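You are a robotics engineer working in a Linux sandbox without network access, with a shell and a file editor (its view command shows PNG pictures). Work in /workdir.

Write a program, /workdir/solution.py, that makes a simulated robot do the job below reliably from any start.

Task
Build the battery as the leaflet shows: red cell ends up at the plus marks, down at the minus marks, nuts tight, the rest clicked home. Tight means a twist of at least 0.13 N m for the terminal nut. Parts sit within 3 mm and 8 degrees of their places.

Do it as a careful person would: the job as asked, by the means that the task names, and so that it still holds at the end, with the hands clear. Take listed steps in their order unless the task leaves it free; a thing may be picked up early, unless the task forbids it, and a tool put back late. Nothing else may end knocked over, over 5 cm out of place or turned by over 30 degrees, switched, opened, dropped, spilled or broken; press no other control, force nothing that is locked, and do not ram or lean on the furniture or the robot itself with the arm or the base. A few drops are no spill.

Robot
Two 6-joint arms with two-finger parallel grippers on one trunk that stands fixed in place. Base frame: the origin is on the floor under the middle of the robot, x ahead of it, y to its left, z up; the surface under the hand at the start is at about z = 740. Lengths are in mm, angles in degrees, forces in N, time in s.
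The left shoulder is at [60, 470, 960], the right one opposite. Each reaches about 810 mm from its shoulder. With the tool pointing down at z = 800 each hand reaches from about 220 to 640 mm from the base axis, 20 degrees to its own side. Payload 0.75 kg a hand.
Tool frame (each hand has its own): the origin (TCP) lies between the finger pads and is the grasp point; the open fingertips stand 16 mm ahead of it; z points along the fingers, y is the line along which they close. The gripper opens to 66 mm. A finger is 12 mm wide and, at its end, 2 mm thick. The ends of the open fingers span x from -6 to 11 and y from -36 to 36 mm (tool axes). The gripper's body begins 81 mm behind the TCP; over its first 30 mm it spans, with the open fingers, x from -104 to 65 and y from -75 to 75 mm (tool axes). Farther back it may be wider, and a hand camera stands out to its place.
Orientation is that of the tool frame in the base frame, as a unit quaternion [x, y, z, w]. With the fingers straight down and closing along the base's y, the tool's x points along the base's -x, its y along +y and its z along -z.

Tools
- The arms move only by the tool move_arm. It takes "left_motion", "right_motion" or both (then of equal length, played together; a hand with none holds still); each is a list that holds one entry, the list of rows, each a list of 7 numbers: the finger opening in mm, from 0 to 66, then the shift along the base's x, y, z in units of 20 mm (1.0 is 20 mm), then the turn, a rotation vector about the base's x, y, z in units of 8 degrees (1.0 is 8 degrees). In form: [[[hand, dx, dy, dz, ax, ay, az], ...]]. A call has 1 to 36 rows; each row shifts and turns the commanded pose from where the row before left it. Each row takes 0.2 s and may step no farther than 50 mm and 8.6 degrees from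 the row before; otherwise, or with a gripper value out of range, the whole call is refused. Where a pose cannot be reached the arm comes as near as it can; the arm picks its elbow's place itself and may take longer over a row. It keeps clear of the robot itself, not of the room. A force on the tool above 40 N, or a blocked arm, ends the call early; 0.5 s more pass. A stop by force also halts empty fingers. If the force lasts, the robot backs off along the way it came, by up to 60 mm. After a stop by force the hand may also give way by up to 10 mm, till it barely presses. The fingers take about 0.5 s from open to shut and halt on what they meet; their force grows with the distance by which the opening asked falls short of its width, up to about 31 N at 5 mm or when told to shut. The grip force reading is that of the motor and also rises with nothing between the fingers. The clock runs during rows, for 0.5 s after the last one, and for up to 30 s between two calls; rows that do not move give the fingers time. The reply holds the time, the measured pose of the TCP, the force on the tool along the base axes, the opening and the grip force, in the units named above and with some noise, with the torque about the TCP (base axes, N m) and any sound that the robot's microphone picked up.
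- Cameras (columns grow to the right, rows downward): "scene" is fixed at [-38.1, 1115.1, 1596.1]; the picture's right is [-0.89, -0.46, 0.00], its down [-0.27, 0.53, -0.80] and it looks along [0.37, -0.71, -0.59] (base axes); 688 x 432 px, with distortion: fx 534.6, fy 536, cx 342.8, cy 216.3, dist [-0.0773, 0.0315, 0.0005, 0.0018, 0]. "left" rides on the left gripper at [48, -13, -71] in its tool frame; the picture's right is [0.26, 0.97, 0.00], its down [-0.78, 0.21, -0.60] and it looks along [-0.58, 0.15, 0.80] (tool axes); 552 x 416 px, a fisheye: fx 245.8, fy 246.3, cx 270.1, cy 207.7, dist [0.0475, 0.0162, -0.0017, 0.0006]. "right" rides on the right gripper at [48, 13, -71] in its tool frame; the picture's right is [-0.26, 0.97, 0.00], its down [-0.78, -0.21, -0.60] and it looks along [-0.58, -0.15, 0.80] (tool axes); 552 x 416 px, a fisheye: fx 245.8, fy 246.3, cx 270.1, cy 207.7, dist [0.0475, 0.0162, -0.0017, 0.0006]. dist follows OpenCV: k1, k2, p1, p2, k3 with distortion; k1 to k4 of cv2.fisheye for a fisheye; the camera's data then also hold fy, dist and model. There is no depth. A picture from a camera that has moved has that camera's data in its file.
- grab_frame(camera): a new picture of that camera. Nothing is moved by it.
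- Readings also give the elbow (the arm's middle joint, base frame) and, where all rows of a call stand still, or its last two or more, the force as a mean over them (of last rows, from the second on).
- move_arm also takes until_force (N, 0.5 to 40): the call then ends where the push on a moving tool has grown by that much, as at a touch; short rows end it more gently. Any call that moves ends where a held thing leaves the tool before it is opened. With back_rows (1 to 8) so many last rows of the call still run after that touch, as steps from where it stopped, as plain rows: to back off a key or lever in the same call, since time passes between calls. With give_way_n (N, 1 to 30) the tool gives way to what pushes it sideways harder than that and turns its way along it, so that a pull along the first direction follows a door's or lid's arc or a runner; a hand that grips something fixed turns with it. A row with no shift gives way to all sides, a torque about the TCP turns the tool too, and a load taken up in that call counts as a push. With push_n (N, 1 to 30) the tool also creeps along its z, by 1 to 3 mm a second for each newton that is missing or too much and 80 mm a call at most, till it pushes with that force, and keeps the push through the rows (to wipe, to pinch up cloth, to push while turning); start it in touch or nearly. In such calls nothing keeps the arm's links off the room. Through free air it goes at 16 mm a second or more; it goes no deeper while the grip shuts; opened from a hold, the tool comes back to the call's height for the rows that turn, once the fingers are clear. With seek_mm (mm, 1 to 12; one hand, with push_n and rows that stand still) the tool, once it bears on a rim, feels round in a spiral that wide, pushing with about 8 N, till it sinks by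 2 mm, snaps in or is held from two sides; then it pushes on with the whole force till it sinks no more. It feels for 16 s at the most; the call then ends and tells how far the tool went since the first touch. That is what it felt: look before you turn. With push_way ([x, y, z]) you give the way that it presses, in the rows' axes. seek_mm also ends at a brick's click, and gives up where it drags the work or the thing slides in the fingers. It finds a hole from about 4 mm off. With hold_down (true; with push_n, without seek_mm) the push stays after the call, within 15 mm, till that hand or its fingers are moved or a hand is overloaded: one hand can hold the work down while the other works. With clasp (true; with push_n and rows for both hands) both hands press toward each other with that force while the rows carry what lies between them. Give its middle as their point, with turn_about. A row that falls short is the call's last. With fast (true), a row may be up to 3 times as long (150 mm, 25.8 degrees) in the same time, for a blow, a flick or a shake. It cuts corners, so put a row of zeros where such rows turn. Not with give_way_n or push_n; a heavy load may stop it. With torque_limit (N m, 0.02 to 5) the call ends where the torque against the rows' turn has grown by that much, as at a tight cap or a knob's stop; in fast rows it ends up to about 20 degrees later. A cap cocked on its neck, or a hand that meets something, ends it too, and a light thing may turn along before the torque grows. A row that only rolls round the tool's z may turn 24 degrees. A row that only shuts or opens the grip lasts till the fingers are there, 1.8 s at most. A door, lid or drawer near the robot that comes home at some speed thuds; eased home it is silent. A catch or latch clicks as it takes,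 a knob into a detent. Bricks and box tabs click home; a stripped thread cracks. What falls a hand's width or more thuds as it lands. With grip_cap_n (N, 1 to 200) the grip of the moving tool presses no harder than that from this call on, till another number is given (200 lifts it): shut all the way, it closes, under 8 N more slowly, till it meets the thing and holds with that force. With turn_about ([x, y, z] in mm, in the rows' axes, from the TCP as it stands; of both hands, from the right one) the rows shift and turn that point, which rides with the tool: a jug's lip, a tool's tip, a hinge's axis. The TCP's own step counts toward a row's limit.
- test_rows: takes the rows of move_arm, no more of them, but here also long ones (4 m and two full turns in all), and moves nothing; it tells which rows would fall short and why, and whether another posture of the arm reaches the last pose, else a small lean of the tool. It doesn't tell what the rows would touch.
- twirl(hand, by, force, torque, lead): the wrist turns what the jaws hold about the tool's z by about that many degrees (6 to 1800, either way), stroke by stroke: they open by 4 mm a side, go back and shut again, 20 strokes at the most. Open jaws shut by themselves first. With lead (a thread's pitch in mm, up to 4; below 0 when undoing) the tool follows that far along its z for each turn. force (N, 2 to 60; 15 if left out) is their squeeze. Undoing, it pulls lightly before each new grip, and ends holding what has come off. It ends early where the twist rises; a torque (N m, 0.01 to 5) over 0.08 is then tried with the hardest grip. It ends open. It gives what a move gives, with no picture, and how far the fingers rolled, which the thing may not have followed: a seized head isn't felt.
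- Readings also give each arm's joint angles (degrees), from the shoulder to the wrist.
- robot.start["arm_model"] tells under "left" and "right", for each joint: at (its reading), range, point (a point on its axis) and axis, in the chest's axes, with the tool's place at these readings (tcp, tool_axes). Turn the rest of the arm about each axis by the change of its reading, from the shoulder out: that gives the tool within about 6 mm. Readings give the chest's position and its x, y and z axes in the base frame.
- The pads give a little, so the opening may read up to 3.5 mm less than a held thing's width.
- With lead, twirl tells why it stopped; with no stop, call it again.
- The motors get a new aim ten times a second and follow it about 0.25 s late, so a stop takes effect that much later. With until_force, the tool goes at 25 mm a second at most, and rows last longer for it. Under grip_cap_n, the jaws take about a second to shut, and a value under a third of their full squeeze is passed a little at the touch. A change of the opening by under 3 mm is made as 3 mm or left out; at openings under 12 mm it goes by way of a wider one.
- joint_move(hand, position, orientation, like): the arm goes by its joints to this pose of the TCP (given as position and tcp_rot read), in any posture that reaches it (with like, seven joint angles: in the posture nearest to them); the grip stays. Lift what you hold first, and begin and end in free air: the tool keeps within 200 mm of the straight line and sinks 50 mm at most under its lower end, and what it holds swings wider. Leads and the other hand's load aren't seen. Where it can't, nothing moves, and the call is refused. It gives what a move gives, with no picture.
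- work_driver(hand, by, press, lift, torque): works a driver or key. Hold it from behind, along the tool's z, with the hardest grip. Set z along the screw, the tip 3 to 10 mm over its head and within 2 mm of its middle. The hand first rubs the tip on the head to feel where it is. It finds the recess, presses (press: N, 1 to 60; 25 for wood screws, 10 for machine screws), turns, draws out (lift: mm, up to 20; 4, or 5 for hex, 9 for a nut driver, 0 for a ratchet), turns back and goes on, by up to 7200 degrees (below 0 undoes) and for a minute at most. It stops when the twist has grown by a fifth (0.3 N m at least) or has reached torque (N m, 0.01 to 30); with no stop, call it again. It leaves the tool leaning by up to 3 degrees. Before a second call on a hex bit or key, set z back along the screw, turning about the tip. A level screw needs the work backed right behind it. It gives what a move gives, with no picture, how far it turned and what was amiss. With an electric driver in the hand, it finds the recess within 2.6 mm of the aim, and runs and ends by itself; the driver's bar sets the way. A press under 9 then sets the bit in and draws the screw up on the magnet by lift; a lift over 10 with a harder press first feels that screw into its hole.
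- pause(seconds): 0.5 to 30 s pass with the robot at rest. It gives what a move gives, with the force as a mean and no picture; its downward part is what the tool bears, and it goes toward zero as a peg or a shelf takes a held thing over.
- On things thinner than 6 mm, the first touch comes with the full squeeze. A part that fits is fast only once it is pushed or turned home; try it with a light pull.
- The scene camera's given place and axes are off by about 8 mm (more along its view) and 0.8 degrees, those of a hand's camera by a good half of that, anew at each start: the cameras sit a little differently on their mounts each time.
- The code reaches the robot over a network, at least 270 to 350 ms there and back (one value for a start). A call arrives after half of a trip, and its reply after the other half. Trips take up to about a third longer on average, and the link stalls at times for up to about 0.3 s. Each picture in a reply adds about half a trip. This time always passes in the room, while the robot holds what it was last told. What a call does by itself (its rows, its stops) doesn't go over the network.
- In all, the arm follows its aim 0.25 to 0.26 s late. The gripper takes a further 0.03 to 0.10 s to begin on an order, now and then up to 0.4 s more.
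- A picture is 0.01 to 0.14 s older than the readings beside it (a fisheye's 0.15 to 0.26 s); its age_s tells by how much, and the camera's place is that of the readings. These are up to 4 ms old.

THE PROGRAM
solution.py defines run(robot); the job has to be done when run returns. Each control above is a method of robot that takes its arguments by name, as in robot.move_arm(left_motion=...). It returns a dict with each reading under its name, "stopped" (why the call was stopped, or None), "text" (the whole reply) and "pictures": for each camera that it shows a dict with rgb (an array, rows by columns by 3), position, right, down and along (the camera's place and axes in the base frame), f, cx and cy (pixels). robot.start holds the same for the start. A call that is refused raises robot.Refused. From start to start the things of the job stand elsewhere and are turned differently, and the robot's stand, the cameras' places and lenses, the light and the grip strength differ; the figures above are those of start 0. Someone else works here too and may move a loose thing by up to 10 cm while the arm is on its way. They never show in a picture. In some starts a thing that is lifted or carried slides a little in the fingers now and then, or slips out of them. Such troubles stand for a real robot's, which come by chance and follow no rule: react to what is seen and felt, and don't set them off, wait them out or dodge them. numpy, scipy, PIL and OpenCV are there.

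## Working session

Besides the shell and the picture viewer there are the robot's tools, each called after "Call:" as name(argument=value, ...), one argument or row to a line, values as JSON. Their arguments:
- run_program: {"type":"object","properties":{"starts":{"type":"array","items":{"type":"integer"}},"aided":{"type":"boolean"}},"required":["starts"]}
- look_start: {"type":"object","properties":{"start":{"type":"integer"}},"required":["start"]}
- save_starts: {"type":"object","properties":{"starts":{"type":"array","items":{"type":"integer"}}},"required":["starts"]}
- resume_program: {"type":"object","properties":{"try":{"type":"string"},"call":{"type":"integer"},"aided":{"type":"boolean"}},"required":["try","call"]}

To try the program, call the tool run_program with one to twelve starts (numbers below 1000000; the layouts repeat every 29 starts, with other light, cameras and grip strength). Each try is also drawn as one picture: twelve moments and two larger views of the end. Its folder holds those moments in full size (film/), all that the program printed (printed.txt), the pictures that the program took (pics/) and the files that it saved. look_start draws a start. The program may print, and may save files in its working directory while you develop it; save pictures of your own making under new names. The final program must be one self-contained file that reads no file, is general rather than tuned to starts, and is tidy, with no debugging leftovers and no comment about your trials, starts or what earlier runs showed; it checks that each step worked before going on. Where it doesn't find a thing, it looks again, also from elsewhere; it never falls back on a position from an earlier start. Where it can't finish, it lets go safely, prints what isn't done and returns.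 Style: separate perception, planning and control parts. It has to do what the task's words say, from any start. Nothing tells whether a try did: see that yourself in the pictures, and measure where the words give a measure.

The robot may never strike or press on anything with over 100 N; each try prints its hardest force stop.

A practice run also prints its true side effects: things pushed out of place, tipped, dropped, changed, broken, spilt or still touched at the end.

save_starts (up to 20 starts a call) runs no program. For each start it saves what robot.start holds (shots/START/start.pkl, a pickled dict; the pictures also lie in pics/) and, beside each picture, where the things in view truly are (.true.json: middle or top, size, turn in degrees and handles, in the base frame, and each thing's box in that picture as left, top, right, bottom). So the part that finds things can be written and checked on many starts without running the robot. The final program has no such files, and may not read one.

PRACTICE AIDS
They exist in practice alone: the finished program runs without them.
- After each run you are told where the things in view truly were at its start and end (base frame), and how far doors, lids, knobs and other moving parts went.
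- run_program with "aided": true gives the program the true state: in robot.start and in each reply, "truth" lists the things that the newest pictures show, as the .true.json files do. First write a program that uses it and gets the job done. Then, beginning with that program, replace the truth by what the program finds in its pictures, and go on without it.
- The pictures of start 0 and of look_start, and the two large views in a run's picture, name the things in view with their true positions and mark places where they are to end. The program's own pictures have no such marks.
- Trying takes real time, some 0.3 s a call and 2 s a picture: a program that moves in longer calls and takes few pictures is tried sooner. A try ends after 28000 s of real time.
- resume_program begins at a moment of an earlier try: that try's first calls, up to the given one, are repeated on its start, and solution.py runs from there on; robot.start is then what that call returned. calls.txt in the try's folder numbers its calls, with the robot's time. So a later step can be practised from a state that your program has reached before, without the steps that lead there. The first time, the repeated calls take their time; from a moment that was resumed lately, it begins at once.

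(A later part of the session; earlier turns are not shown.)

```bash
cd /workdir; cat src/80_job.py
```

```text
# ======================================================================================
# CONTROL 5: the job, step by step
# ======================================================================================

MOST_TRIES = 7


class Job:
    def __init__(self, robot):
        self.hands = Hands(robot)
        self.scene, self.arms = self.hands.scene, self.hands.arms
        self.surveys, self.used_spots = 0, []
        self.set_in, self.fastened = False, False

    def build(self):
        self.insist(self.get_ready)
        self.insist(self.place_housing)
        checkpoint("placed")
        for seat in SEATS:
            self.set_in, self.fastened, self.used_spots = False, False, []
            self.insist(self.complete, seat)
            self.scene.fitted.append(seat)
            checkpoint(seat.name)

    def insist(self, step, *arguments):
        """Tries a step until it works, each time with the hands up and a true picture of the table."""
        for _ in range(MOST_TRIES):
            try:
                for arm in self.arms.values():
                    self.hands.check_load(arm)
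                    self.hands.rise(arm)
                    if not arm.parked:
                        arm.sync()
                    if arm.load:
                        self.hands.check_hold(arm)
                if self.surveys and not self.hands.table_known:
                    self.survey()
                return step(*arguments)
            except (Trouble, ValueError) as trouble:
                print(f"Once more: {trouble}.")
                trace_trouble(trouble)
        raise Trouble("a step failed again and again")

    def stand_back(self):
        """Puts down what the hands hold and takes them clear."""
        for arm in sorted(self.arms.values(), key=lambda arm: arm.parked):
            for put_away in (self.set_aside, self.set_aside, self.hands.put_down_anywhere):
                with contextlib.suppress(Trouble, ValueError):
                    self.hands.rise(arm)
                    if arm.load:
                        put_away(arm)
                    self.hands.park(arm)

    # ---- finding things

    def get_ready(self):
        for arm in (self.arms["right"], self.arms["left"]):
            self.hands.park(arm)
            if not any(arm.find_camera() for _ in range(3)):
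                print(f"The {arm.side} fingers do not show clearly; the camera's given place is used.")
        self.survey()
        self.calibrate(3)
        checkpoint("ready")

    def survey(self):
        """Maps the table anew, each time from other angles, and makes sure of the housing."""
        hands, twist = self.hands, (0, 70, -70)[self.surveys % 3]
        self.surveys += 1
        self.scene.table, self.scene.laid = Table(), []
        for arm in self.arms.values():
            hands.survey(arm, twist)
        if not hands.housing_known or not hands.calibrate(hands.nearest_arm(self.scene.housing[:3, 3]), 2):
            self.find_housing()
        hands.table_known = True

    def calibrate(self, count):
        for arm in sorted(self.arms.values(), key=lambda arm: arm.parked):
            self.hands.calibrate(arm, count)

    def find_housing(self):
        hands = self.hands
        for _, spot in self.scene.table.candidates(HOUSING)[:4]:
            arm = hands.nearest_arm(spot)
            view = hands.look_at(arm, spot, distance=220)
            fit = find_part(view, HOUSING, spot, 45)
            trace_fit("look", HOUSING, fit, view)
            if fit.good(0.5, 60):
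                self.scene.calibration.put_housing(fit.pose)
                hands.learn_from(arm, fit)
                hands.housing_known = True
                return
        raise Trouble("the housing was not found")

    def spots_of(self, kind):
        """The places where parts of a kind seem to lie loose, with their votes."""
        housing = footprint(self.scene.housing, 5)
        return [(votes, at) for votes, at in self.scene.table.candidates(kind) if housing.distance(at[None])[0] > 0]

    def loose_parts(self):
        """The likeliest places of the parts that are still to be fitted."""
        parts = []
        for kind in LOOSE_KINDS:
            wanted = sum(seat.kind is kind for seat in SEATS if seat not in self.scene.fitted)
            parts += [(kind, at) for votes, at in self.spots_of(kind)[:wanted + 1] if votes > 1.5]
        return parts

    # ---- step 1: the housing goes where both arms can work on it

    def place_housing(self):
        hands, scene = self.hands, self.scene
        for arm in self.arms.values():
            if arm.load:
                self.set_aside(arm)
                self.calibrate(1)
        for _ in range(6):
            loose = self.loose_parts()
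            sides = {kind: "left" if at[1] > 0 else "right" for kind, at in reversed(loose) if kind is not CELL}
            room = Room(scene.table, scene.laid_solids(), [footprint(scene.housing, 0)], hands.failed)
            plan = FloorPlan(room, [(at, kind.radius + 22) for kind, at in loose if kind is not BOARD])
            sites = building_sites(plan, loose, sides)
            trace("here", reach_cost(scene.housing, sides), "sites", len(sites), [(round(c), f[:2, 3], round(heading(f[:3, 0])), [k.name for k, _ in w]) for c, f, w in sites[:2]])
            if not sites or reach_cost(scene.housing, sides) < sites[0].cost + MOVE_COST:
                return
            self.move_housing(sites, room)

    def move_housing(self, sites, room):
        """Takes the housing to one of the sites, or first clears that site."""
        hands, scene = self.hands, self.scene
        stance = plan_pick(HOUSING, scene.housing, room, lambda side, hold: best_site(side, hold, sites, room).cost)
        if stance.cost == math.inf:
            hands.table_known = False
            raise Trouble("the housing cannot be taken where it is")
        site = best_site(stance.side, stance.hold, sites, room)
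        trace("stance", stance.cost, stance.side, stance.hold.width, stance.tool[:3, 2], "to", site.cost, site.frame[:2, 3], heading(site.frame[:3, 0]))
        for kind, at in site.in_way:
            self.clear_away(kind, at, site.frame)
        if not site.in_way:
            arm, hands.housing_known = self.arms[stance.side], False
            hands.take(HOUSING, Fit(scene.housing, VIEW_SPREAD), stance)
            site = best_site(arm.side, arm.hold, [site for site in sites if not site.in_way], room)
            if site.cost == math.inf:
                raise Trouble("the housing has swung in the fingers")
            hands.put_down(arm, site.frame @ inverse(arm.load.pose))
            self.calibrate(2)

    def clear_away(self, kind, spot, site):
        arm = self.pick(kind, spot, lambda side, hold: put_down_cost(kind, hold))
        if arm:
            self.set_aside(arm, avoid=[footprint(site, 30)])

    # ---- getting a part into the right hand

    def pick(self, kind, spot, onward):
        """Takes the part that lies at a spot; returns the arm that has it, or None."""
        hands = self.hands
        for _ in range(4):
            fit = hands.locate(kind, spot)
            if fit is None:
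                self.scene.table.forget(kind, spot, 0)
                return None
            frame = levelled(kind, fit)
            hands.forget(kind, frame, blobs=False)
            room = hands.room(placed(kind.solids, frame))
            stance = plan_pick(kind, frame, room, onward)
            trace("pick", stance.cost, stance.side, stance.opening, stance.tool[:3, 2] if stance.side else "")
            if stance.cost < math.inf:
                hands.take(kind, fit, stance)
                return self.arms[stance.side]
            push = plan_push(kind, frame, room)
            trace("push", push.cost, push.side, *((carry(push.tools[0], TIP), push.tools[0][:3, 2], carry(push.tools[-1], TIP), push.frames[-1][:3, 3], heading(push.frames[-1][:3, 0])) if push.side else ()))
            if push.cost == math.inf:
                return None
            hands.push(kind, fit, push)
            spot = carry(push.frames[-1], kind.middle)
        return None

    def set_aside(self, arm, next_holds=(), avoid=()):
        """Puts the load on a free spot."""
        hands, kind = self.hands, arm.load.kind
        room = hands.room()
        plan = FloorPlan(room, avoid=[footprint(self.scene.housing, 25)] * hands.housing_known + list(avoid))
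        stance = plan_put_down(arm.side, kind, arm.hold, room, plan, self.used_spots, next_holds)
        trace("aside", stance.cost, stance.tool)
        if stance.cost == math.inf:
            hands.table_known = False
            raise Trouble(f"there is no room to put the {kind.name} down")
        self.used_spots.append(carry(stance.tool @ arm.load.pose, kind.middle))
        hands.put_down(arm, stance.tool)

    def fetch(self, kind, ways):
        spots = [carry(frame, kind.middle) for other, frame in reversed(self.scene.laid) if other is kind]
        for spot in spots + [at for _, at in self.spots_of(kind)[:6]]:
            arm = self.pick(kind, spot, ways.cost)
            if arm:
                return arm
        self.hands.table_known = False
        raise Trouble(f"no {kind.name} was found")

    def bring(self, seat):
        """Gets a part into a hand that can fit it; returns that hand's stance at the seat."""
        for _ in range(5):
            ways = Ways(seat, self.scene.housing, self.hands.room(), len(self.used_spots))
            arm = next((arm for arm in self.arms.values() if arm.load), None) or self.fetch(seat.kind, ways)
            direct = ways.direct(arm.side, arm.hold)
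            if direct.cost < PASS_COST:
                return direct
            passing = ways.passing(arm.side, arm.hold)
            aside = ways.aside(arm.hold)
            trace("ways", direct.cost, passing.cost, aside)
            if direct.cost < min(passing.cost, aside):
                return direct
            if passing.cost < aside:
                self.hands.pass_over(arm, passing)
            else:
                self.set_aside(arm, ways.next_holds(arm.side))
        raise Trouble(f"the {seat.name} cannot be brought to its seat")

    # ---- the other steps: a part goes into its seat

    def complete(self, seat):
        """Fits a part, or goes on where the last try ended, and checks that it sits right."""
        arm = self.fit(seat) if not self.set_in else self.hands.nearest_arm(carry(self.scene.housing, seat.pose[:3, 3]))
        height = self.hands.inspect(arm, seat)
        if height is None and not self.fastened:
            self.set_in, self.hands.table_known = False, False
            raise Trouble(f"the {seat.name} is not in its seat")
        if seat.kind is NUT and not self.fastened:
            self.screw_again(seat)
        elif not self.fastened and (seat.clicks or height > SEATED):
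            self.press(seat, height)

    def fit(self, seat):
        """Brings a part, sets it in and, while it is still in the hand, fastens it."""
        fitting, rig = Fitting(self.hands, seat, self.bring(seat)), self.hands.rig
        fitting.approach()
        clicks = rig.clicks
        fitting.insert()
        self.set_in = True
        if seat.kind is NUT:
            Screwing(self.hands, seat, fitting.arm, fitting.housing).run()
            self.fastened = True
        else:
            try:
                if seat.clicks and rig.clicks == clicks:
                    fitting.push()
            finally:
                self.fastened = seat.clicks and rig.clicks > clicks
                fitting.let_go()
        self.hands.rise(fitting.arm)
        return fitting.arm

    def screw_again(self, seat):
        hands = self.hands
        stance = cheapest(ends[0] for ends in Ways(seat, self.scene.housing, hands.room()).ends.values())
        if stance.cost == math.inf:
            raise Trouble("the nut is out of reach")
        arm = self.arms[stance.side]
        hands.travel(arm, shifted(stance.tool, HOVER * EZ), NUT_OPENING)
        housing = hands.see_housing(arm, arm.look())
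        Screwing(hands, seat, arm, self.scene.housing if housing is None else housing).run()
        self.fastened = True
        hands.rise(arm)

    def press(self, seat, height):
        """Presses a part home with the shut fingertips."""
        clicks = self.hands.rig.clicks
        arm = self.hands.press(seat, height, PUSHES[1:] + (35,) if seat.clicks else PUSHES[:1])
        self.fastened = self.hands.rig.clicks > clicks
        if not self.fastened:
            height = self.hands.inspect(arm, seat)
            if height is None or height > (1.0 if seat.clicks else SEATED):
                raise Trouble(f"the {seat.name} does not go home")


def run(robot):
    job = Job(robot)
    try:
        job.build()
    except Trouble as trouble:
        print(f"Giving up: {trouble}.")
    job.stand_back()
    left = [seat.name for seat in SEATS if seat not in job.scene.fitted]
    print("Not done: " + ", ".join(left) + "." if left else "The battery is built.")
```

```bash
cd /workdir; cat src/75_fitting.py; cat src/30_parts.py
```

```text
# ======================================================================================
# CONTROL 3: fitting a held part into its seat
# ======================================================================================

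SEARCH = np.array([(0, 0), (0, 0), (1.2, 0), (-1.2, 0), (0, 1.2), (0, -1.2), (0, 0)])
PUSHES = (9, 15, 20, 25, 30)


class Fitting:
    """Brings the load of one arm into a seat."""

    def __init__(self, hands, seat, stance):
        self.hands, self.scene, self.seat, self.stance = hands, hands.scene, seat, stance
        self.arm, self.housing = hands.arms[stance.side], hands.scene.housing
        self.goal = inverse(self.housing) @ shifted(stance.tool @ self.arm.load.pose, -seat.release * EZ)
        low = seat.kind.corners[np.argmin(seat.kind.corners @ self.goal[2, :3])]
        self.foot = np.array([0, 0, low[2]])
        self.unseen = 0
        self.top = STUD_TOP + 2 if seat.kind is CELL else seat.travel + 10

    def tool_at(self, height, aside=(0, 0)):
        """The tool's pose with the part so high above its seat."""
        return self.housing @ pose([*aside, height]) @ self.goal @ inverse(self.arm.load.pose)

    def foot_in_hand(self):
        return carry(self.arm.load.pose, self.foot)

    def place(self):
        """Where the part's foot is now, from its seat, along the housing's axes."""
        foot = carry(inverse(self.housing) @ self.arm.tool @ self.arm.load.pose, self.foot)
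        return foot - carry(self.goal, self.foot)

    def best_sight(self):
        """A pose near the seat, at the safe height, from which the load hides little of the housing."""
        arm, options = self.arm, []
        above = raised(arm.side, self.tool_at(self.seat.travel + 20), arm.outline)
        view = copy.copy(self.scene.table.glances[-1].view)
        for shift in grid(60, 60 * EX, 60 * EY):
            tool = within_reach(arm.side, shifted(above, shift))
            view.eye = tool @ arm.mount
            view.blinds = placed(finger_solids(arm.width) + placed(arm.load.kind.solids, arm.load.pose), tool)
            count = len(visible_edges(view, self.scene.assembly_shape, self.housing))
            cost = 0.5 * norm(shift) - min(count, 200) + 1.5 * max(TRUNK_FRONT + 90 - tool[0, 3], 0)
            options.append(Stance(cost, arm.side, None, tool, None))
        return cheapest(options).tool

    def approach(self):
        self.hands.travel(self.arm, self.best_sight())
        view = self.hands.look(self.arm)
        self.hands.feel_load(self.arm, view)
        housing = self.hands.see_housing(self.arm, view)
        if housing is None or norm(gap(housing, self.housing)[0]) > 12:
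            raise Trouble("the housing is no longer where it was")
        self.housing = housing
        self.hands.travel(self.arm, self.tool_at(self.top))

    def measure(self):
        """Finds the part and the housing in one picture."""
        view = self.arm.look()
        seen = self.hands.feel_load(self.arm, view, placed(HOUSING.solids[:1], self.housing))
        fit = self.scene.follow_housing(view, self.housing, self.arm.load_solids())
        trace_fit("aim", HOUSING, fit, view, None, offset_of(fit.pose, self.housing))
        if fit.good(0.45, 25):
            self.housing = fit.pose
        elif fit.expected > 60:
            raise Trouble("the housing is no longer where it was")
        trace("place", self.place())
        swing = angle_between(self.tool_at(0)[:3, 2], self.stance.tool[:3, 2])
        self.unseen = 0 if seen else self.unseen + 1
        if swing > min(12, self.seat.most_lean + 2) or self.unseen > 2:
            raise Trouble(f"the {self.seat.name} has swung in the fingers")

    def aim(self, height, within, aside=(0, 0)):
        """Lines the part up at a height above its seat."""
        arm = self.arm
        for _ in range(3):
            self.measure()
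            target = self.tool_at(height, aside)
            if norm(self.place()[:2] - aside) < within and norm(gap(target, arm.tool)[1]) < 0.5 + within:
                break
            arm.settle(target, within, self.foot_in_hand())
            self.hands.check_load(arm)

    def lower(self, depth, aside=(0, 0), patience=3):
        """Lowers the part stage by stage until it is at a height or stalls; returns its height then.

        It is only pressed if it stalls where it should go on.
        """
        arm, stalls = self.arm, 0
        while stalls < patience and self.place()[2] > depth + 1.5:
            height = self.place()[2]
            goal = max(height - (3 if stalls else 7 if patience > 1 else 12), depth - 1.5)
            arm.follow(arm.line_to(self.tool_at(goal, aside), 5), False, 0, -3.5 * stalls * EZ, self.foot_in_hand())
            self.hands.check_load(arm)
            trace("lower", goal, self.place(), "F", arm.force)
            stalls = stalls + 1 if self.place()[2] > height - min(0.4 * (height - goal), 4) else 0
            on_rim = stalls and self.place()[2] > self.seat.travel - 3
            if on_rim and (norm(self.place()[:2]) > 2 or stalls > 1 and self.seat.kind is BOARD):
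                break
        self.scene.calibration.loosen(1.5)
        return self.place()[2]

    def back_up(self, height):
        self.hands.move(self.arm, self.arm.line_to(self.tool_at(height + 4 * self.arm.adrift), 5))
        if self.arm.adrift:
            self.arm.sync()

    def seek(self):
        """Lets the robot feel round for the mouth, with the part bearing lightly on its rim."""
        self.arm.send([], 2, push_n=4, seek_mm=3, push_way=[0, 0, -1])
        self.arm.lose_aim()
        trace("sought", self.place(), self.hands.rig.reply["stopped"])
        self.hands.check_load(self.arm)

    def is_caught(self):
        """Whether the part is seen to be in its seat's mouth."""
        self.measure()
        aside, height = norm(self.place()[:2]), self.place()[2]
        return height + 0.8 * aside * (self.seat.kind is NUT) < self.seat.caught

    def insert(self):
        """Gets the part into its seat's mouth and down as far as it goes freely, feeling round if it catches."""
        seat = self.seat
        for aside in SEARCH:
            if self.place()[2] > seat.travel + 20:
                self.aim(self.top, 2.0)
                if self.lower(seat.travel + 7, patience=1) > seat.travel + 12:
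                    self.back_up(self.top)
                    continue
            self.aim(seat.travel + 4, 0.8, aside)
            if self.lower(seat.release, aside) < min(seat.caught, seat.release + 3) or self.is_caught():
                return
            if seat.kind in (BOARD, FUSE) and norm(self.place()[:2]) < 3.5:
                self.seek()
                if self.is_caught():
                    return
            self.back_up(seat.travel + 6)
        raise Trouble(f"the {seat.name} does not go into its seat")

    def push(self):
        """Pushes the part in ever harder, until it clicks or slides in the fingers."""
        arm, clicks, start = self.arm, self.hands.rig.clicks, self.place()[:2]
        for force in PUSHES:
            done = arm.bear(force, self.foot_in_hand(), 3)
            trace("push", force, self.place(), arm.force)
            if not done or self.hands.rig.clicks > clicks or self.place()[2] < -3.5 or norm(self.place()[:2] - start) > 3:
                break

    def let_go(self):
        self.arm.bear(0, self.foot_in_hand(), 2)
        self.hands.let_go(self.arm, self.arm.load.width + 8)


# ======================================================================================
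# PERCEPTION 3: the parts' shapes. A part's frame lies in the middle of its underside as
# it is fitted; the housing's x points to the socket
# ======================================================================================

DECK = 44.0
ROWS = (-74.75, -49.0, -20.3, 5.4)
HOLES = [(x, y) for x in ROWS for y in (-12.85, 12.85)]
STUDS = (-61.85, -7.45)
STUD_TOP = 92.0
BLOCK_MIDDLE = sum(STUDS) / 2
FUSE_SLOT, BOARD_SLOT, SOCKET, SOCKET_TOP = 37.65, 58.45, 79.55, 55.2

HOUSING_SOLIDS = [Solid.box((-91, 91), (-27.5, 27.5), (0, DECK - 1)),
                  Solid.box((SOCKET - 4.4, SOCKET + 4.4), (-10, 10), (DECK, SOCKET_TOP)),
                  *(Solid.rod(x, 0, 4.5, (DECK, 63)) for x in STUDS),
                  *(Solid.rod(x, 0, 2.6, (63, STUD_TOP)) for x in STUDS)]
SPACER_LIPS = [Solid.box((end * 51.5, end * 53.5), (-25, 25), (7, 13)) for end in (-1, 1)]
DISC_SOLIDS = [Solid.rod(0, 0, 22.5, (0, 2)), Solid.rod(0, 0, 7.6, (2, 11))]
NUT_SOLIDS = [Solid.rod(0, 0, 9.5, (4, 14)), Solid.rod(0, 0, 6.5, (0, 4))]
FUSE_SOLIDS = [Solid.box((-4.5, 4.5), (-14.5, 14.5), (0, 21.3)), Solid.box((-0.5, 0.5), (-12.5, 12.5), (-12.6, 0))]


def housing_shape(eye):
    edges = frame_edges((-91, 91), (-27.5, 27.5), DECK, "any", 5)
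    for x, y in HOLES:
        edges += ring_edges(np.array([x, y, DECK - 0.8]), 10.97, "hole", 20)
    edges += frame_edges((FUSE_SLOT - 1.6, FUSE_SLOT + 1.6), (-12.95, 12.95), DECK - 0.8, "hole", 2.5)
    edges += frame_edges((BOARD_SLOT - 4.3, BOARD_SLOT + 4.3), (-16.4, 16.4), DECK - 0.8, "hole", 2.5)
    edges += box_edges(eye, (SOCKET - 4.4, SOCKET + 4.4), (-9.95, 9.95), (DECK, SOCKET_TOP), "amber", "bright")
    for x, y in itertools.product((-91, 91), (-27.5, 27.5)):
        edges += line_edges([x, y, 4], [x, y, DECK], [np.sign(x), np.sign(y), 0], "any", 5)
    return edges.unhidden(eye, HOUSING_SOLIDS)


def cell_shape(eye):
    steep = unit(eye - 35 * EZ)[2]
    red = "warm" if steep < -0.6 else "red"
    edges = rod_sides(eye, 0, 0, 10.5, (8, 56), "teal?" if abs(steep) > 0.7 else "teal", 3)
    edges += rod_sides(eye, 0, 0, 10.5, (59, 69.5), red) + rod_rim(eye, 69.4 * EZ, 10.5, 1, red, 20)
    edges += rod_rim(eye, 0.4 * EZ, 10.5, -1, "teal?" if steep < -0.3 else "teal", 18)
    band = ring_edges(58.3 * EZ, 10.5, red, 20)
    edges += Edges(band.points, band.along, -EZ, red)[(unit(eye - band.points) * band.across).sum(1) > 0.12]
    if unit(eye - 70 * EZ)[2] > 0.3:
        edges += ring_edges(70.2 * EZ, 4.1, "red", 12, inward=True)
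    if unit(eye)[2] < -0.3:
        edges += ring_edges(0 * EZ, 9.0, "pale", 20)
    return edges


def spacer_shape(eye):
    edges = box_edges(eye, (-56, 56), (-27.5, 27.5), (0, 7), "yellow", spacing=4)
    for x, y in HOLES:
        edges += bore_edges(eye, x - BLOCK_MIDDLE, y, 11.1, (0, 7), "yellow", 14)
    return edges.unhidden(eye, SPACER_LIPS, 0.6)


def disc_shape(eye):
    edges = rod_edges(eye, 22.5, (0, 2), "orange", 36) + rod_edges(eye, 7.6, (2, 11), "dark?", 20)
    return edges.unhidden(eye, DISC_SOLIDS)


def nut_shape(eye):
    edges = rod_edges(eye, 9.5, (4, 14), "yellow?", 24, "bright?")
    edges += rod_sides(eye, 0, 0, 6.5, (0, 4), "any") + rod_rim(eye, 0 * EZ, 6.5, -1, "any", 16, "any")
    for z, up, radius in ((14, 1, 2.55), (0, -1, 3.0)):
        if unit(eye - z * EZ)[2] * up > 0.3:
            edges += ring_edges(z * EZ, radius, "hole?", 10)
    return edges.unhidden(eye, NUT_SOLIDS)


def cover_shape(eye):
    return box_edges(eye, (-56, 56), (-27.5, 27.5), (0, 30), "blue", spacing=3)


def fuse_shape(eye):
    edges = box_edges(eye, (-4.5, 4.5), (-14.4, 14.4), (0, 21.3), "peach", spacing=1.5)
    for ys in ((-12.5, -4.5), (4.5, 12.5)):
        blade = box_edges(eye, (-0.5, 0.5), ys, (-12.6, 0), "steel?", spacing=1.5)
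        edges += blade[blade.points[:, 2] < -1.5]
    return edges.unhidden(eye, FUSE_SOLIDS[:1])


def board_shape(eye):
    edges = box_edges(eye, (-3.75, 3.75), (-15.8, 15.8), (0.2, 41.9), "green?", spacing=1.5)
    if unit(eye - 42 * EZ)[2] > 0.3:
        for y in (-10.5, -3.5, 3.5, 10.5):
            edges += frame_edges((-1.85, 1.85), (y - 1.85, y + 1.85), 42.15, "bright", 1.2)
    return edges


def loose_board_shape(eye):
    """A standing board has its foot in a holder."""
    edges = board_shape(eye)
    edges.kinds = np.where(edges.kinds == "green?", "green", edges.kinds)
    if unit(eye - 42 * EZ)[2] > 0.3:
        edges.kinds = np.where(edges.points[:, 2] > 36, edges.kinds, "any")
        return edges[edges.points[:, 2] > 20]
    return edges


def cap_shape(eye):
    return box_edges(eye, (-7.3, 7.3), (-12.8, 12.8), (0, 15.9), "red", spacing=1.5)


Mark = collections.namedtuple("Mark", "colour least most height")
Pinch = collections.namedtuple("Pinch", "point axis width leans cost")
STEEP, ANY_LEAN = range(-60, 61, 10), range(-180, 180, 15)
UPRIGHT, UPSIDE_DOWN, ON_FACE, ON_EDGE = np.eye(3), turn(EX * 180), turn(EY * 90), turn(EX * 90)


class Kind:
    """A kind of part.

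    marks are its blobs as seen from afar (areas in mm2). rests are the ways in which it may be
    found, the usual one first, each with the cost of putting it down that way. A pinch is a place
    where the fingers can take it, the axis along which they close and the angles by which the hand
    may lean about that axis.
    """

    def __init__(self, name, shape, solids, marks, rests, pinches, is_round=False, tilts=False, held_shape=None):
        self.name, self.shape, self.held_shape, self.solids, self.marks = name, shape, held_shape or shape, solids, marks
        self.pinches, self.is_round, self.tilts = pinches, is_round, tilts
        self.corners = np.vstack([solid.corners for solid in solids])
        self.middle = (self.corners.min(0) + self.corners.max(0)) / 2
        self.radius = np.linalg.norm(self.corners - self.middle, axis=1).max()
        self.is_long = self.radius > 50
        self.twins = [flat_pose((0, 0, 0), yaw) for yaw in range(0, 360, 15 if is_round else 180)]
        self.rests = [(pose([*(-rot @ self.middle)[:2], -(self.corners @ rot[2]).min()], rot), cost)
                      for rot, cost in rests]

    def bottom(self, frame):
        return carry(frame, self.corners)[:, 2].min()


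def pinches_along(xs, z, leans):
    return [Pinch((x, 0, z), EY, 55, leans, abs(x) * 0.04) for x in xs]


HOUSING = Kind("housing", housing_shape, HOUSING_SOLIDS, [Mark("slate", 3000, 22000, 30)], [(UPRIGHT, 0)],
               pinches_along((0, 20), 24, STEEP)
               + [Pinch(bearing(way + 90) * 5 + [STUDS[1], 0, 54], bearing(way), 9, (30, 42, 54), 2) for way in range(0, 360, 15)])
HOUSING.twins = HOUSING.twins[:1]
CELL = Kind("cell", cell_shape, [Solid.rod(0, 0, 10.5, (0, 70))],
            [Mark("red", 200, 700, 70), Mark("teal", 600, 1700, 12)], [(UPRIGHT, 0), (UPSIDE_DOWN, 0), (ON_FACE, 20)],
            [Pinch((0, 0, 61), EY, 21, range(-90, 91, 15), 0), Pinch((0, 0, 9), EY, 21, range(90, 271, 15), 0)],
            is_round=True)
SPACER = Kind("spacer", spacer_shape, [Solid.box((-56, 56), (-27.5, 27.5), (0, 7)), *SPACER_LIPS],
              [Mark("yellow", 1500, 7000, 12)], [(UPRIGHT, 0)], pinches_along((-40, -20, 0, 20, 40), 5, STEEP), tilts=True)
DISC = Kind("disc", disc_shape, DISC_SOLIDS, [Mark("orange", 750, 2000, 4)], [(UPRIGHT, 0)],
            [Pinch((0, 0, 8), EY, 15, STEEP, 0)], is_round=True, tilts=True)
NUT = Kind("nut", nut_shape, NUT_SOLIDS, [Mark("yellow", 170, 560, 12)], [(UPRIGHT, 0), (UPSIDE_DOWN, 6), (ON_FACE, 6)],
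           [Pinch((0, 0, 9), EY, 19, ANY_LEAN, 0)], is_round=True)
COVER = Kind("cover", cover_shape, [Solid.box((-56, 56), (-27.5, 27.5), (0, 30))], [Mark("blue", 3500, 11000, 24)],
             [(UPRIGHT, 0)], pinches_along((-40, -20, 0, 20, 40), 16, STEEP))
FUSE = Kind("fuse", fuse_shape, FUSE_SOLIDS, [Mark("orange", 330, 900, 6)], [(ON_FACE, 0), (UPRIGHT, math.inf)],
            [Pinch((0, 0, 13), EY, 29, [*range(-135, 136, 15), -50, -40, 40, 50], 0)])
BOARD = Kind("board", loose_board_shape, [Solid.box((-3.9, 3.9), (-16, 16), (0, 42))], [Mark("green", 120, 1400, 32)],
             [(UPRIGHT, 20), (ON_FACE, 0)], [Pinch((0, 0, 35), EX, 7.8, STEEP, 0), Pinch((0, 0, 33), EY, 32, ANY_LEAN, 1)],
             held_shape=board_shape)
CAP = Kind("cap", cap_shape, [Solid.box((-7.5, 7.5), (-13, 13), (0, 16))], [Mark("red", 200, 800, 11)], [(UPRIGHT, 0)],
           [Pinch((0, 0, 10), EY, 26, STEEP, 0), Pinch((0, 0, 10), EX, 15, STEEP, 0.5)])
LOOSE_KINDS = (CELL, SPACER, DISC, NUT, COVER, FUSE, BOARD, CAP)


class Seat:
    """A part's place in the housing.

    The part first meets the rest when it is travel above that place, and it is safely in below caught.
    It is let go release above it, by a hand that leans most_lean at the most. Some parts have to be
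    pushed until they click.
    """

    def __init__(self, name, kind, at, travel, caught, rot=UPRIGHT, release=0, most_lean=46, clicks=False):
        self.name, self.kind, self.pose = name, kind, pose(at, rot)
        self.travel, self.caught, self.release = travel, caught, release
        self.most_lean, self.clicks = most_lean, clicks


FUSE_SEAT = Seat("fuse", FUSE, (FUSE_SLOT, 0, DECK), 12.6, 8.5, most_lean=56, clicks=True)
SEATS = [
    *(Seat("plus cell", CELL, (x, y, 4), DECK - 4, 25, release=14) for x, y in HOLES if x in ROWS[0::2]),
    *(Seat("minus cell", CELL, (x, y, 74), DECK - 4, 25, UPSIDE_DOWN, 14) for x, y in HOLES if x in ROWS[1::2]),
    Seat("spacer", SPACER, (BLOCK_MIDDLE, 0, 64), STUD_TOP - 64, 16),
    *(Seat("disc", DISC, (x, 0, 74), STUD_TOP - 74, 11) for x in STUDS),
    *(Seat("nut", NUT, (x, 0, 85), STUD_TOP - 85, 7.8, most_lean=4) for x in STUDS),
    Seat("cover", COVER, (BLOCK_MIDDLE, 0, 72), 27, 6, clicks=True),
    FUSE_SEAT,
    Seat("board", BOARD, (BOARD_SLOT, 0, 26), DECK - 26, 11.5, clicks=True),
    Seat("cap", CAP, (SOCKET, 0, DECK), SOCKET_TOP - DECK, 7, clicks=True),
]
```

```bash
cd /workdir; sed -n 486,600p runs/044_start60/log.txt | cut -c1-220 | head -14; cat dev/tr.py; ls runs/044_start60/film runs/044_start60/pics | head -30; tail -30 runs/044_start60/printed.txt | cut -c1-200
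```

```text
== checkpoint 811 nut t=1741 real 1473
  #814 look cover s193 sup 0.99 107 [660.5 -389.8 755.0] err [0.5 -2.8 -0.0] tilt 1/0 yaw -0.3 
  #816 again cover s194 sup 1.00 113 [659.2 -390.4 755.8] err [-0.8 -3.4 0.8] tilt 1/0 yaw -0.4 
  #816 pick 4.2 right 66.0 [0.1 -0.0 -1.0]
  #818 hover cover s195 sup 1.00 101 [659.6 -390.8 757.2] err [-0.4 -3.8 2.2] tilt 1/0 yaw -0.5 
  #823 grip 54.5 55 [0.9 1.0 -0.2 4.8 0.3 -0.1]
** #824 moved battery cover [ 656. -388.  876.] 66.0 0
  #825 held cover s196 sup 0.90 80 [655.8 -391.8 876.7] err [-0.2 -3.8 0.7] tilt 4/0 yaw -0.3 [-0.8 0.2 -1.3 1.5 0.3 0.0]
  #827 held cover s197 sup 1.00 88 [340.3 9.7 875.4] err [2.3 -0.3 -0.6] tilt 2/3 yaw -0.0 [0.1 0.8 0.6 2.2 -0.1 -0.0]
  #827 housing right 0.83 141 [1.8 -0.2 0.9 -0.2 -0.2 -0.1] H [285.8 -27.8 -80.3] off [-0.9 0.0 -0.3 1.4 0.8 -2.8]
  #829 held cover s198 sup 1.00 87 [279.0 5.5 865.5] err [2.0 0.5 1.5] tilt 1/1 yaw -0.3 [-0.1 0.3 0.1 0.6 0.1 0.0]
  #829 aim housing s198 sup 1.00 11 [285.8 -28.9 786.8] err [2.8 0.1 0.8] tilt 0/0 yaw -0.4 [0.2 -0.2 -0.0 0.0 0.0 -0.0]
  #829 place [0.1 -1.6 37.8]
  #833 held cover s199 sup 1.00 87 [279.0 5.0 857.6] err [2.0 -0.0 0.6] tilt 1/1 yaw -0.5 [0.0 0.0 0.0 0.0 0.0 0.0]
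"""development logging around the real program"""
from lib import *
import lib, copyreg, os, traceback
def extra(o):
    return [l for l in o['text'].split('\n') if not l.startswith(('left_','right_','chest','t:','left joints','right joints'))]
class Spy:
    def __init__(s,robot,n=0):
        s.r=robot; s.start=robot.start; s.Refused=robot.Refused; s.n=n; s.truth=robot.start.get('truth'); s.t=0
    def watch(s,truth):
        last=s.__dict__.setdefault('last',{}); job=G.get('job')
        if not job: return
        tips=[a.tool[:3,3] for a in job.arms.values()]
        for t in truth:
            c=np.array(t['centre']); old=last.setdefault(t['name'],[])
            if s.n>1 and old and min(norm(c-o) for o in old)>6 and min(norm(c-p) for p in tips)>90 and norm((c-job.scene.housing[:3,3])[:2])>(0 if 'hous' in t['name'] else 90) and s.__dict__.get('seen_'+t['name'],0)>=(8 if t['name']=='battery cell' else 2 if ('nut' in t['name'] or 'disc' in t['name']) else 1):
                print('** #%d moved'%s.n,t['name'],c,t['yaw'],t['tilt'])
            if not old or min(norm(c-o) for o in old)>6: old.append(c); s.__dict__['seen_'+t['name']]=len(old)
    def __getattr__(s,name):
        if name.startswith('__'): raise AttributeError(name)
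        f=getattr(s.r,name)
        def g(**k):
            o=f(**k); s.n+=1
            if o.get('truth'): s.truth=o['truth']; s.watch(o['truth'])
            if name=='grab_frame': s.last_pic=o['pictures']
            else:
                s.t=o.get('t',s.t)
                if extra(o) or o['stopped']: print('   #%d'%s.n,name,o.get('t'),[e[:110] for e in extra(o)] or o['stopped'])
            return o
        return g
G=dict(spy=None,shots=[])
NAMES=dict(housing='battery housing',cell='battery cell',spacer='cell spacer',disc='copper contact disc',nut='terminal nut',cover='battery cover',board='balance board',fuse='blade fuse',cap='socket cap')
def fmt(a):
    if isinstance(a,np.ndarray): return '['+' '.join('%.1f'%x for x in a.ravel())+']'
    if isinstance(a,(float,np.floating)): return '%.1f'%a
    return str(a)
def trace(*a): print('  #%d'%G['spy'].n,*map(fmt,a))
def true_of(kind,frame):
    T=[t for t in G['spy'].truth or [] if NAMES[kind.name] in t['name']]
    if not T: return ''
    m=carry(frame,kind.middle); t=min(T,key=lambda t:norm(m-t['centre']))
    return 'err '+fmt(m-t['centre'])+' tilt %.0f/%s'%(angle_between(frame[:3,2],EZ),t['tilt'])+('' if kind.is_round else ' yaw %.1f'%wrap(heading(frame[:3,0])-t['yaw'],180))
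def trace_fit(tag,kind,fit,view,arm=None,more=''):
    F=fit.pose if arm is None else arm.tool@fit.pose
    trace(tag,kind.name,'s%d'%(len(G['shots'])-1),'sup %.2f'%fit.support,fit.found,carry(F,kind.middle),true_of(kind,F),more)
    G['shots'][-1].setdefault('fits',[]).append((tag,kind.name,F,fit.support))
lib.trace=trace; lib.trace_fit=trace_fit
_look=Arm.look
def look(arm,*a,**k):
    v=_look(arm,*a,**k); r=G['spy']; p=dict(r.last_pic[arm.side]); p['rgb']=cv2.imencode('.jpg',p['rgb'],[1,97,cv2.IMWRITE_JPEG_SAMPLING_FACTOR,cv2.IMWRITE_JPEG_SAMPLING_FACTOR_444])[1]
    G['shots'].append(dict(tag='',side=arm.side,pic=p,tool=arm.tool,mount=arm.mount,mat=arm.mat,width=arm.width,motors=arm.motors,truth=r.truth,n=r.n,
        load=arm.load and (arm.load.kind.name,arm.load.pose),fitted=[SEATS.index(s) for s in G['job'].scene.fitted],H=G['job'].scene.housing)); return v
Arm.look=look
KINDS={k.name:k for k in (HOUSING,)+LOOSE_KINDS}
def _kind(n): return KINDS[n]
def _seat(i): return SEATS[i]
def _none(): return None
copyreg.pickle(Kind,lambda k:(_kind,(k.name,))); copyreg.pickle(Seat,lambda s:(_seat,(SEATS.index(s),))); copyreg.pickle(Spy,lambda s:(_none,()))
def checkpoint(tag=''):
    job=G['job']; rig=job.hands.rig; reply=rig.reply; rig.reply={'text':''}
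    import gzip
    with gzip.open('state_%d.pkl.gz'%G['spy'].n,'wb',1) as f: pickle.dump(job,f)
    rig.reply=reply; print('== checkpoint',G['spy'].n,tag,'t=%.0f'%G['spy'].t,'real %.0f'%(time.time()-G['t0']))
lib.checkpoint=checkpoint
def trace_trouble(t):
    tb=traceback.extract_tb(t.__traceback__); print('!! #%d'%G['spy'].n,type(t).__name__,t,'|',' '.join('%s:%d'%(f.name,f.lineno) for f in tb[1:]))
lib.trace_trouble=trace_trouble
def whole(robot,run=None,n=0):
    job=begin(robot,run,n)
    try:
        try:
            if run is None: job.build()
            else:
                if not job.scene.fitted: job.insist(job.place_housing); checkpoint('placed')
                for seat in SEATS[len(job.scene.fitted):]:
                    job.set_in=job.fastened=False; job.used_spots=[]; job.insist(job.complete,seat); job.scene.fitted.append(seat); checkpoint(seat.name)
        except Trouble as t: print('!! giving up',t)
        job.stand_back(); print('RESULT',len(job.scene.fitted),'clicks',job.hands.rig.clicks,'cpu %.0f'%time.process_time())
    except Exception: traceback.print_exc(file=sys.stdout); print('RESULT crash')
    finally: finish()
def load_state(run,n):
    import gzip
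    job=pickle.load(gzip.open(_g.glob(f'/workdir/runs/{run}*/state_{n}.pkl.gz')[0]))
    job.__dict__.setdefault('used_spots',[]); job.hands.__dict__.setdefault('bumped',False); return job
import glob as _g
def begin(robot,run=None,n=0):
    sys.stdout=open('log.txt','w',buffering=1); G['spy']=spy=Spy(robot,n); G['t0']=time.time()
    if run is None: job=Job(spy)
    else:
        job=load_state(run,n); job.hands.rig.robot=spy
    G['job']=job; return job
def finish():
    pickle.dump(G.get('moves'),open('moves.pkl','wb')); pickle.dump(G['shots'],open('shots.pkl','wb')); print('calls',G['spy'].n,'t',G['spy'].t,'real %.0f'%(time.time()-G['t0']))
def state(*names):
    G['spy'].grab_frame(camera='scene')
    for t in G['spy'].truth:
        if any(n in t['name'] for n in names): print('   truth',t['name'],t['centre'],t['yaw'],t['tilt'],t['foot_top_z'])
def overlay(run,pick,cols=4,scale=2.5,size=90):
    S=shots(run,pick); ims=[]
    for i,s in zip(pick,S):
        v=s['view']; sets=[]; c=v.size/2; sc=Scene(); sc.fitted=[SEATS[k] for k in s['fitted']]
        for tag,name,F,sup in s.get('fits',[]):
            k=KINDS[name]; shape=sc.assembly_shape if name=='housing' else k.shape
            others=placed(KINDS[s['load'][0]].solids,s['tool']@s['load'][1]) if s['load'] and name=='housing' else ()
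            e=visible_edges(v,shape,F,others); sets.append((v.project(carry(F,e.points)),(255,0,255) if name!='housing' else (0,0,255)))
            if name!='housing' or len(sets)==1: c=v.project(carry(F,k.middle))
        c=np.clip(c,size,np.maximum(v.size-size,size))
        ims.append(label(draw(v,sets,scale,(c[0]-size,c[1]-size,c[0]+size,c[1]+size)),'%d %s'%(i,[(f[0],f[1],round(f[3],2)) for f in s.get('fits',[])])))
    sheet(ims,cols)
_follow=Arm.follow
def follow(arm,path,free=True,*a,**k):
    q0=arm.joints; m0=arm.motors; c0=joints_for(arm.side,arm.aim,m0); d=_follow(arm,path,free,*a,**k)
    G.setdefault('moves',[]).append(dict(side=arm.side,free=free,done=d,n=G['spy'].n,before=m0,c0=c0,path=np.array(path[-6:])-arm.offsets,cmd=joints_for(arm.side,arm.aim,arm.motors),after=arm.motors,bias=arm.bias,strain=arm.strain,load=arm.load and arm.load.kind.name,F=arm.force))
    if G.get('verbose'):
        T=forward(arm.side,path[-1]); s,w=gap(T,arm.tool)
        trace('     mv',arm.side[0],'free' if free else 'cont',len(path),'by',gap(forward(arm.side,q0),T)[0],'res',s,w,'dq',(arm.joints-path[-1])*10,'F',arm.force,'span %.0f'%norm(wrist_of(arm.side,T)))
    return d
Arm.follow=follow
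runs/044_start60/film:
00_0s.png
01_54s.png
02_114s.png
03_214s.png
04_335s.png
05_521s.png
06_756s.png
07_933s.png
08_1148s.png
09_1514s.png
10_1876s.png
11_2304s.png

runs/044_start60/pics:
000_left.json
000_left.png
000_right.json
000_right.png
000_scene.json
000_scene.png
008_right.json
008_right.png
010_right.json
010_right.png
013_right.json
013_right.png
017_left.json
017_left.png
019_left.json
```

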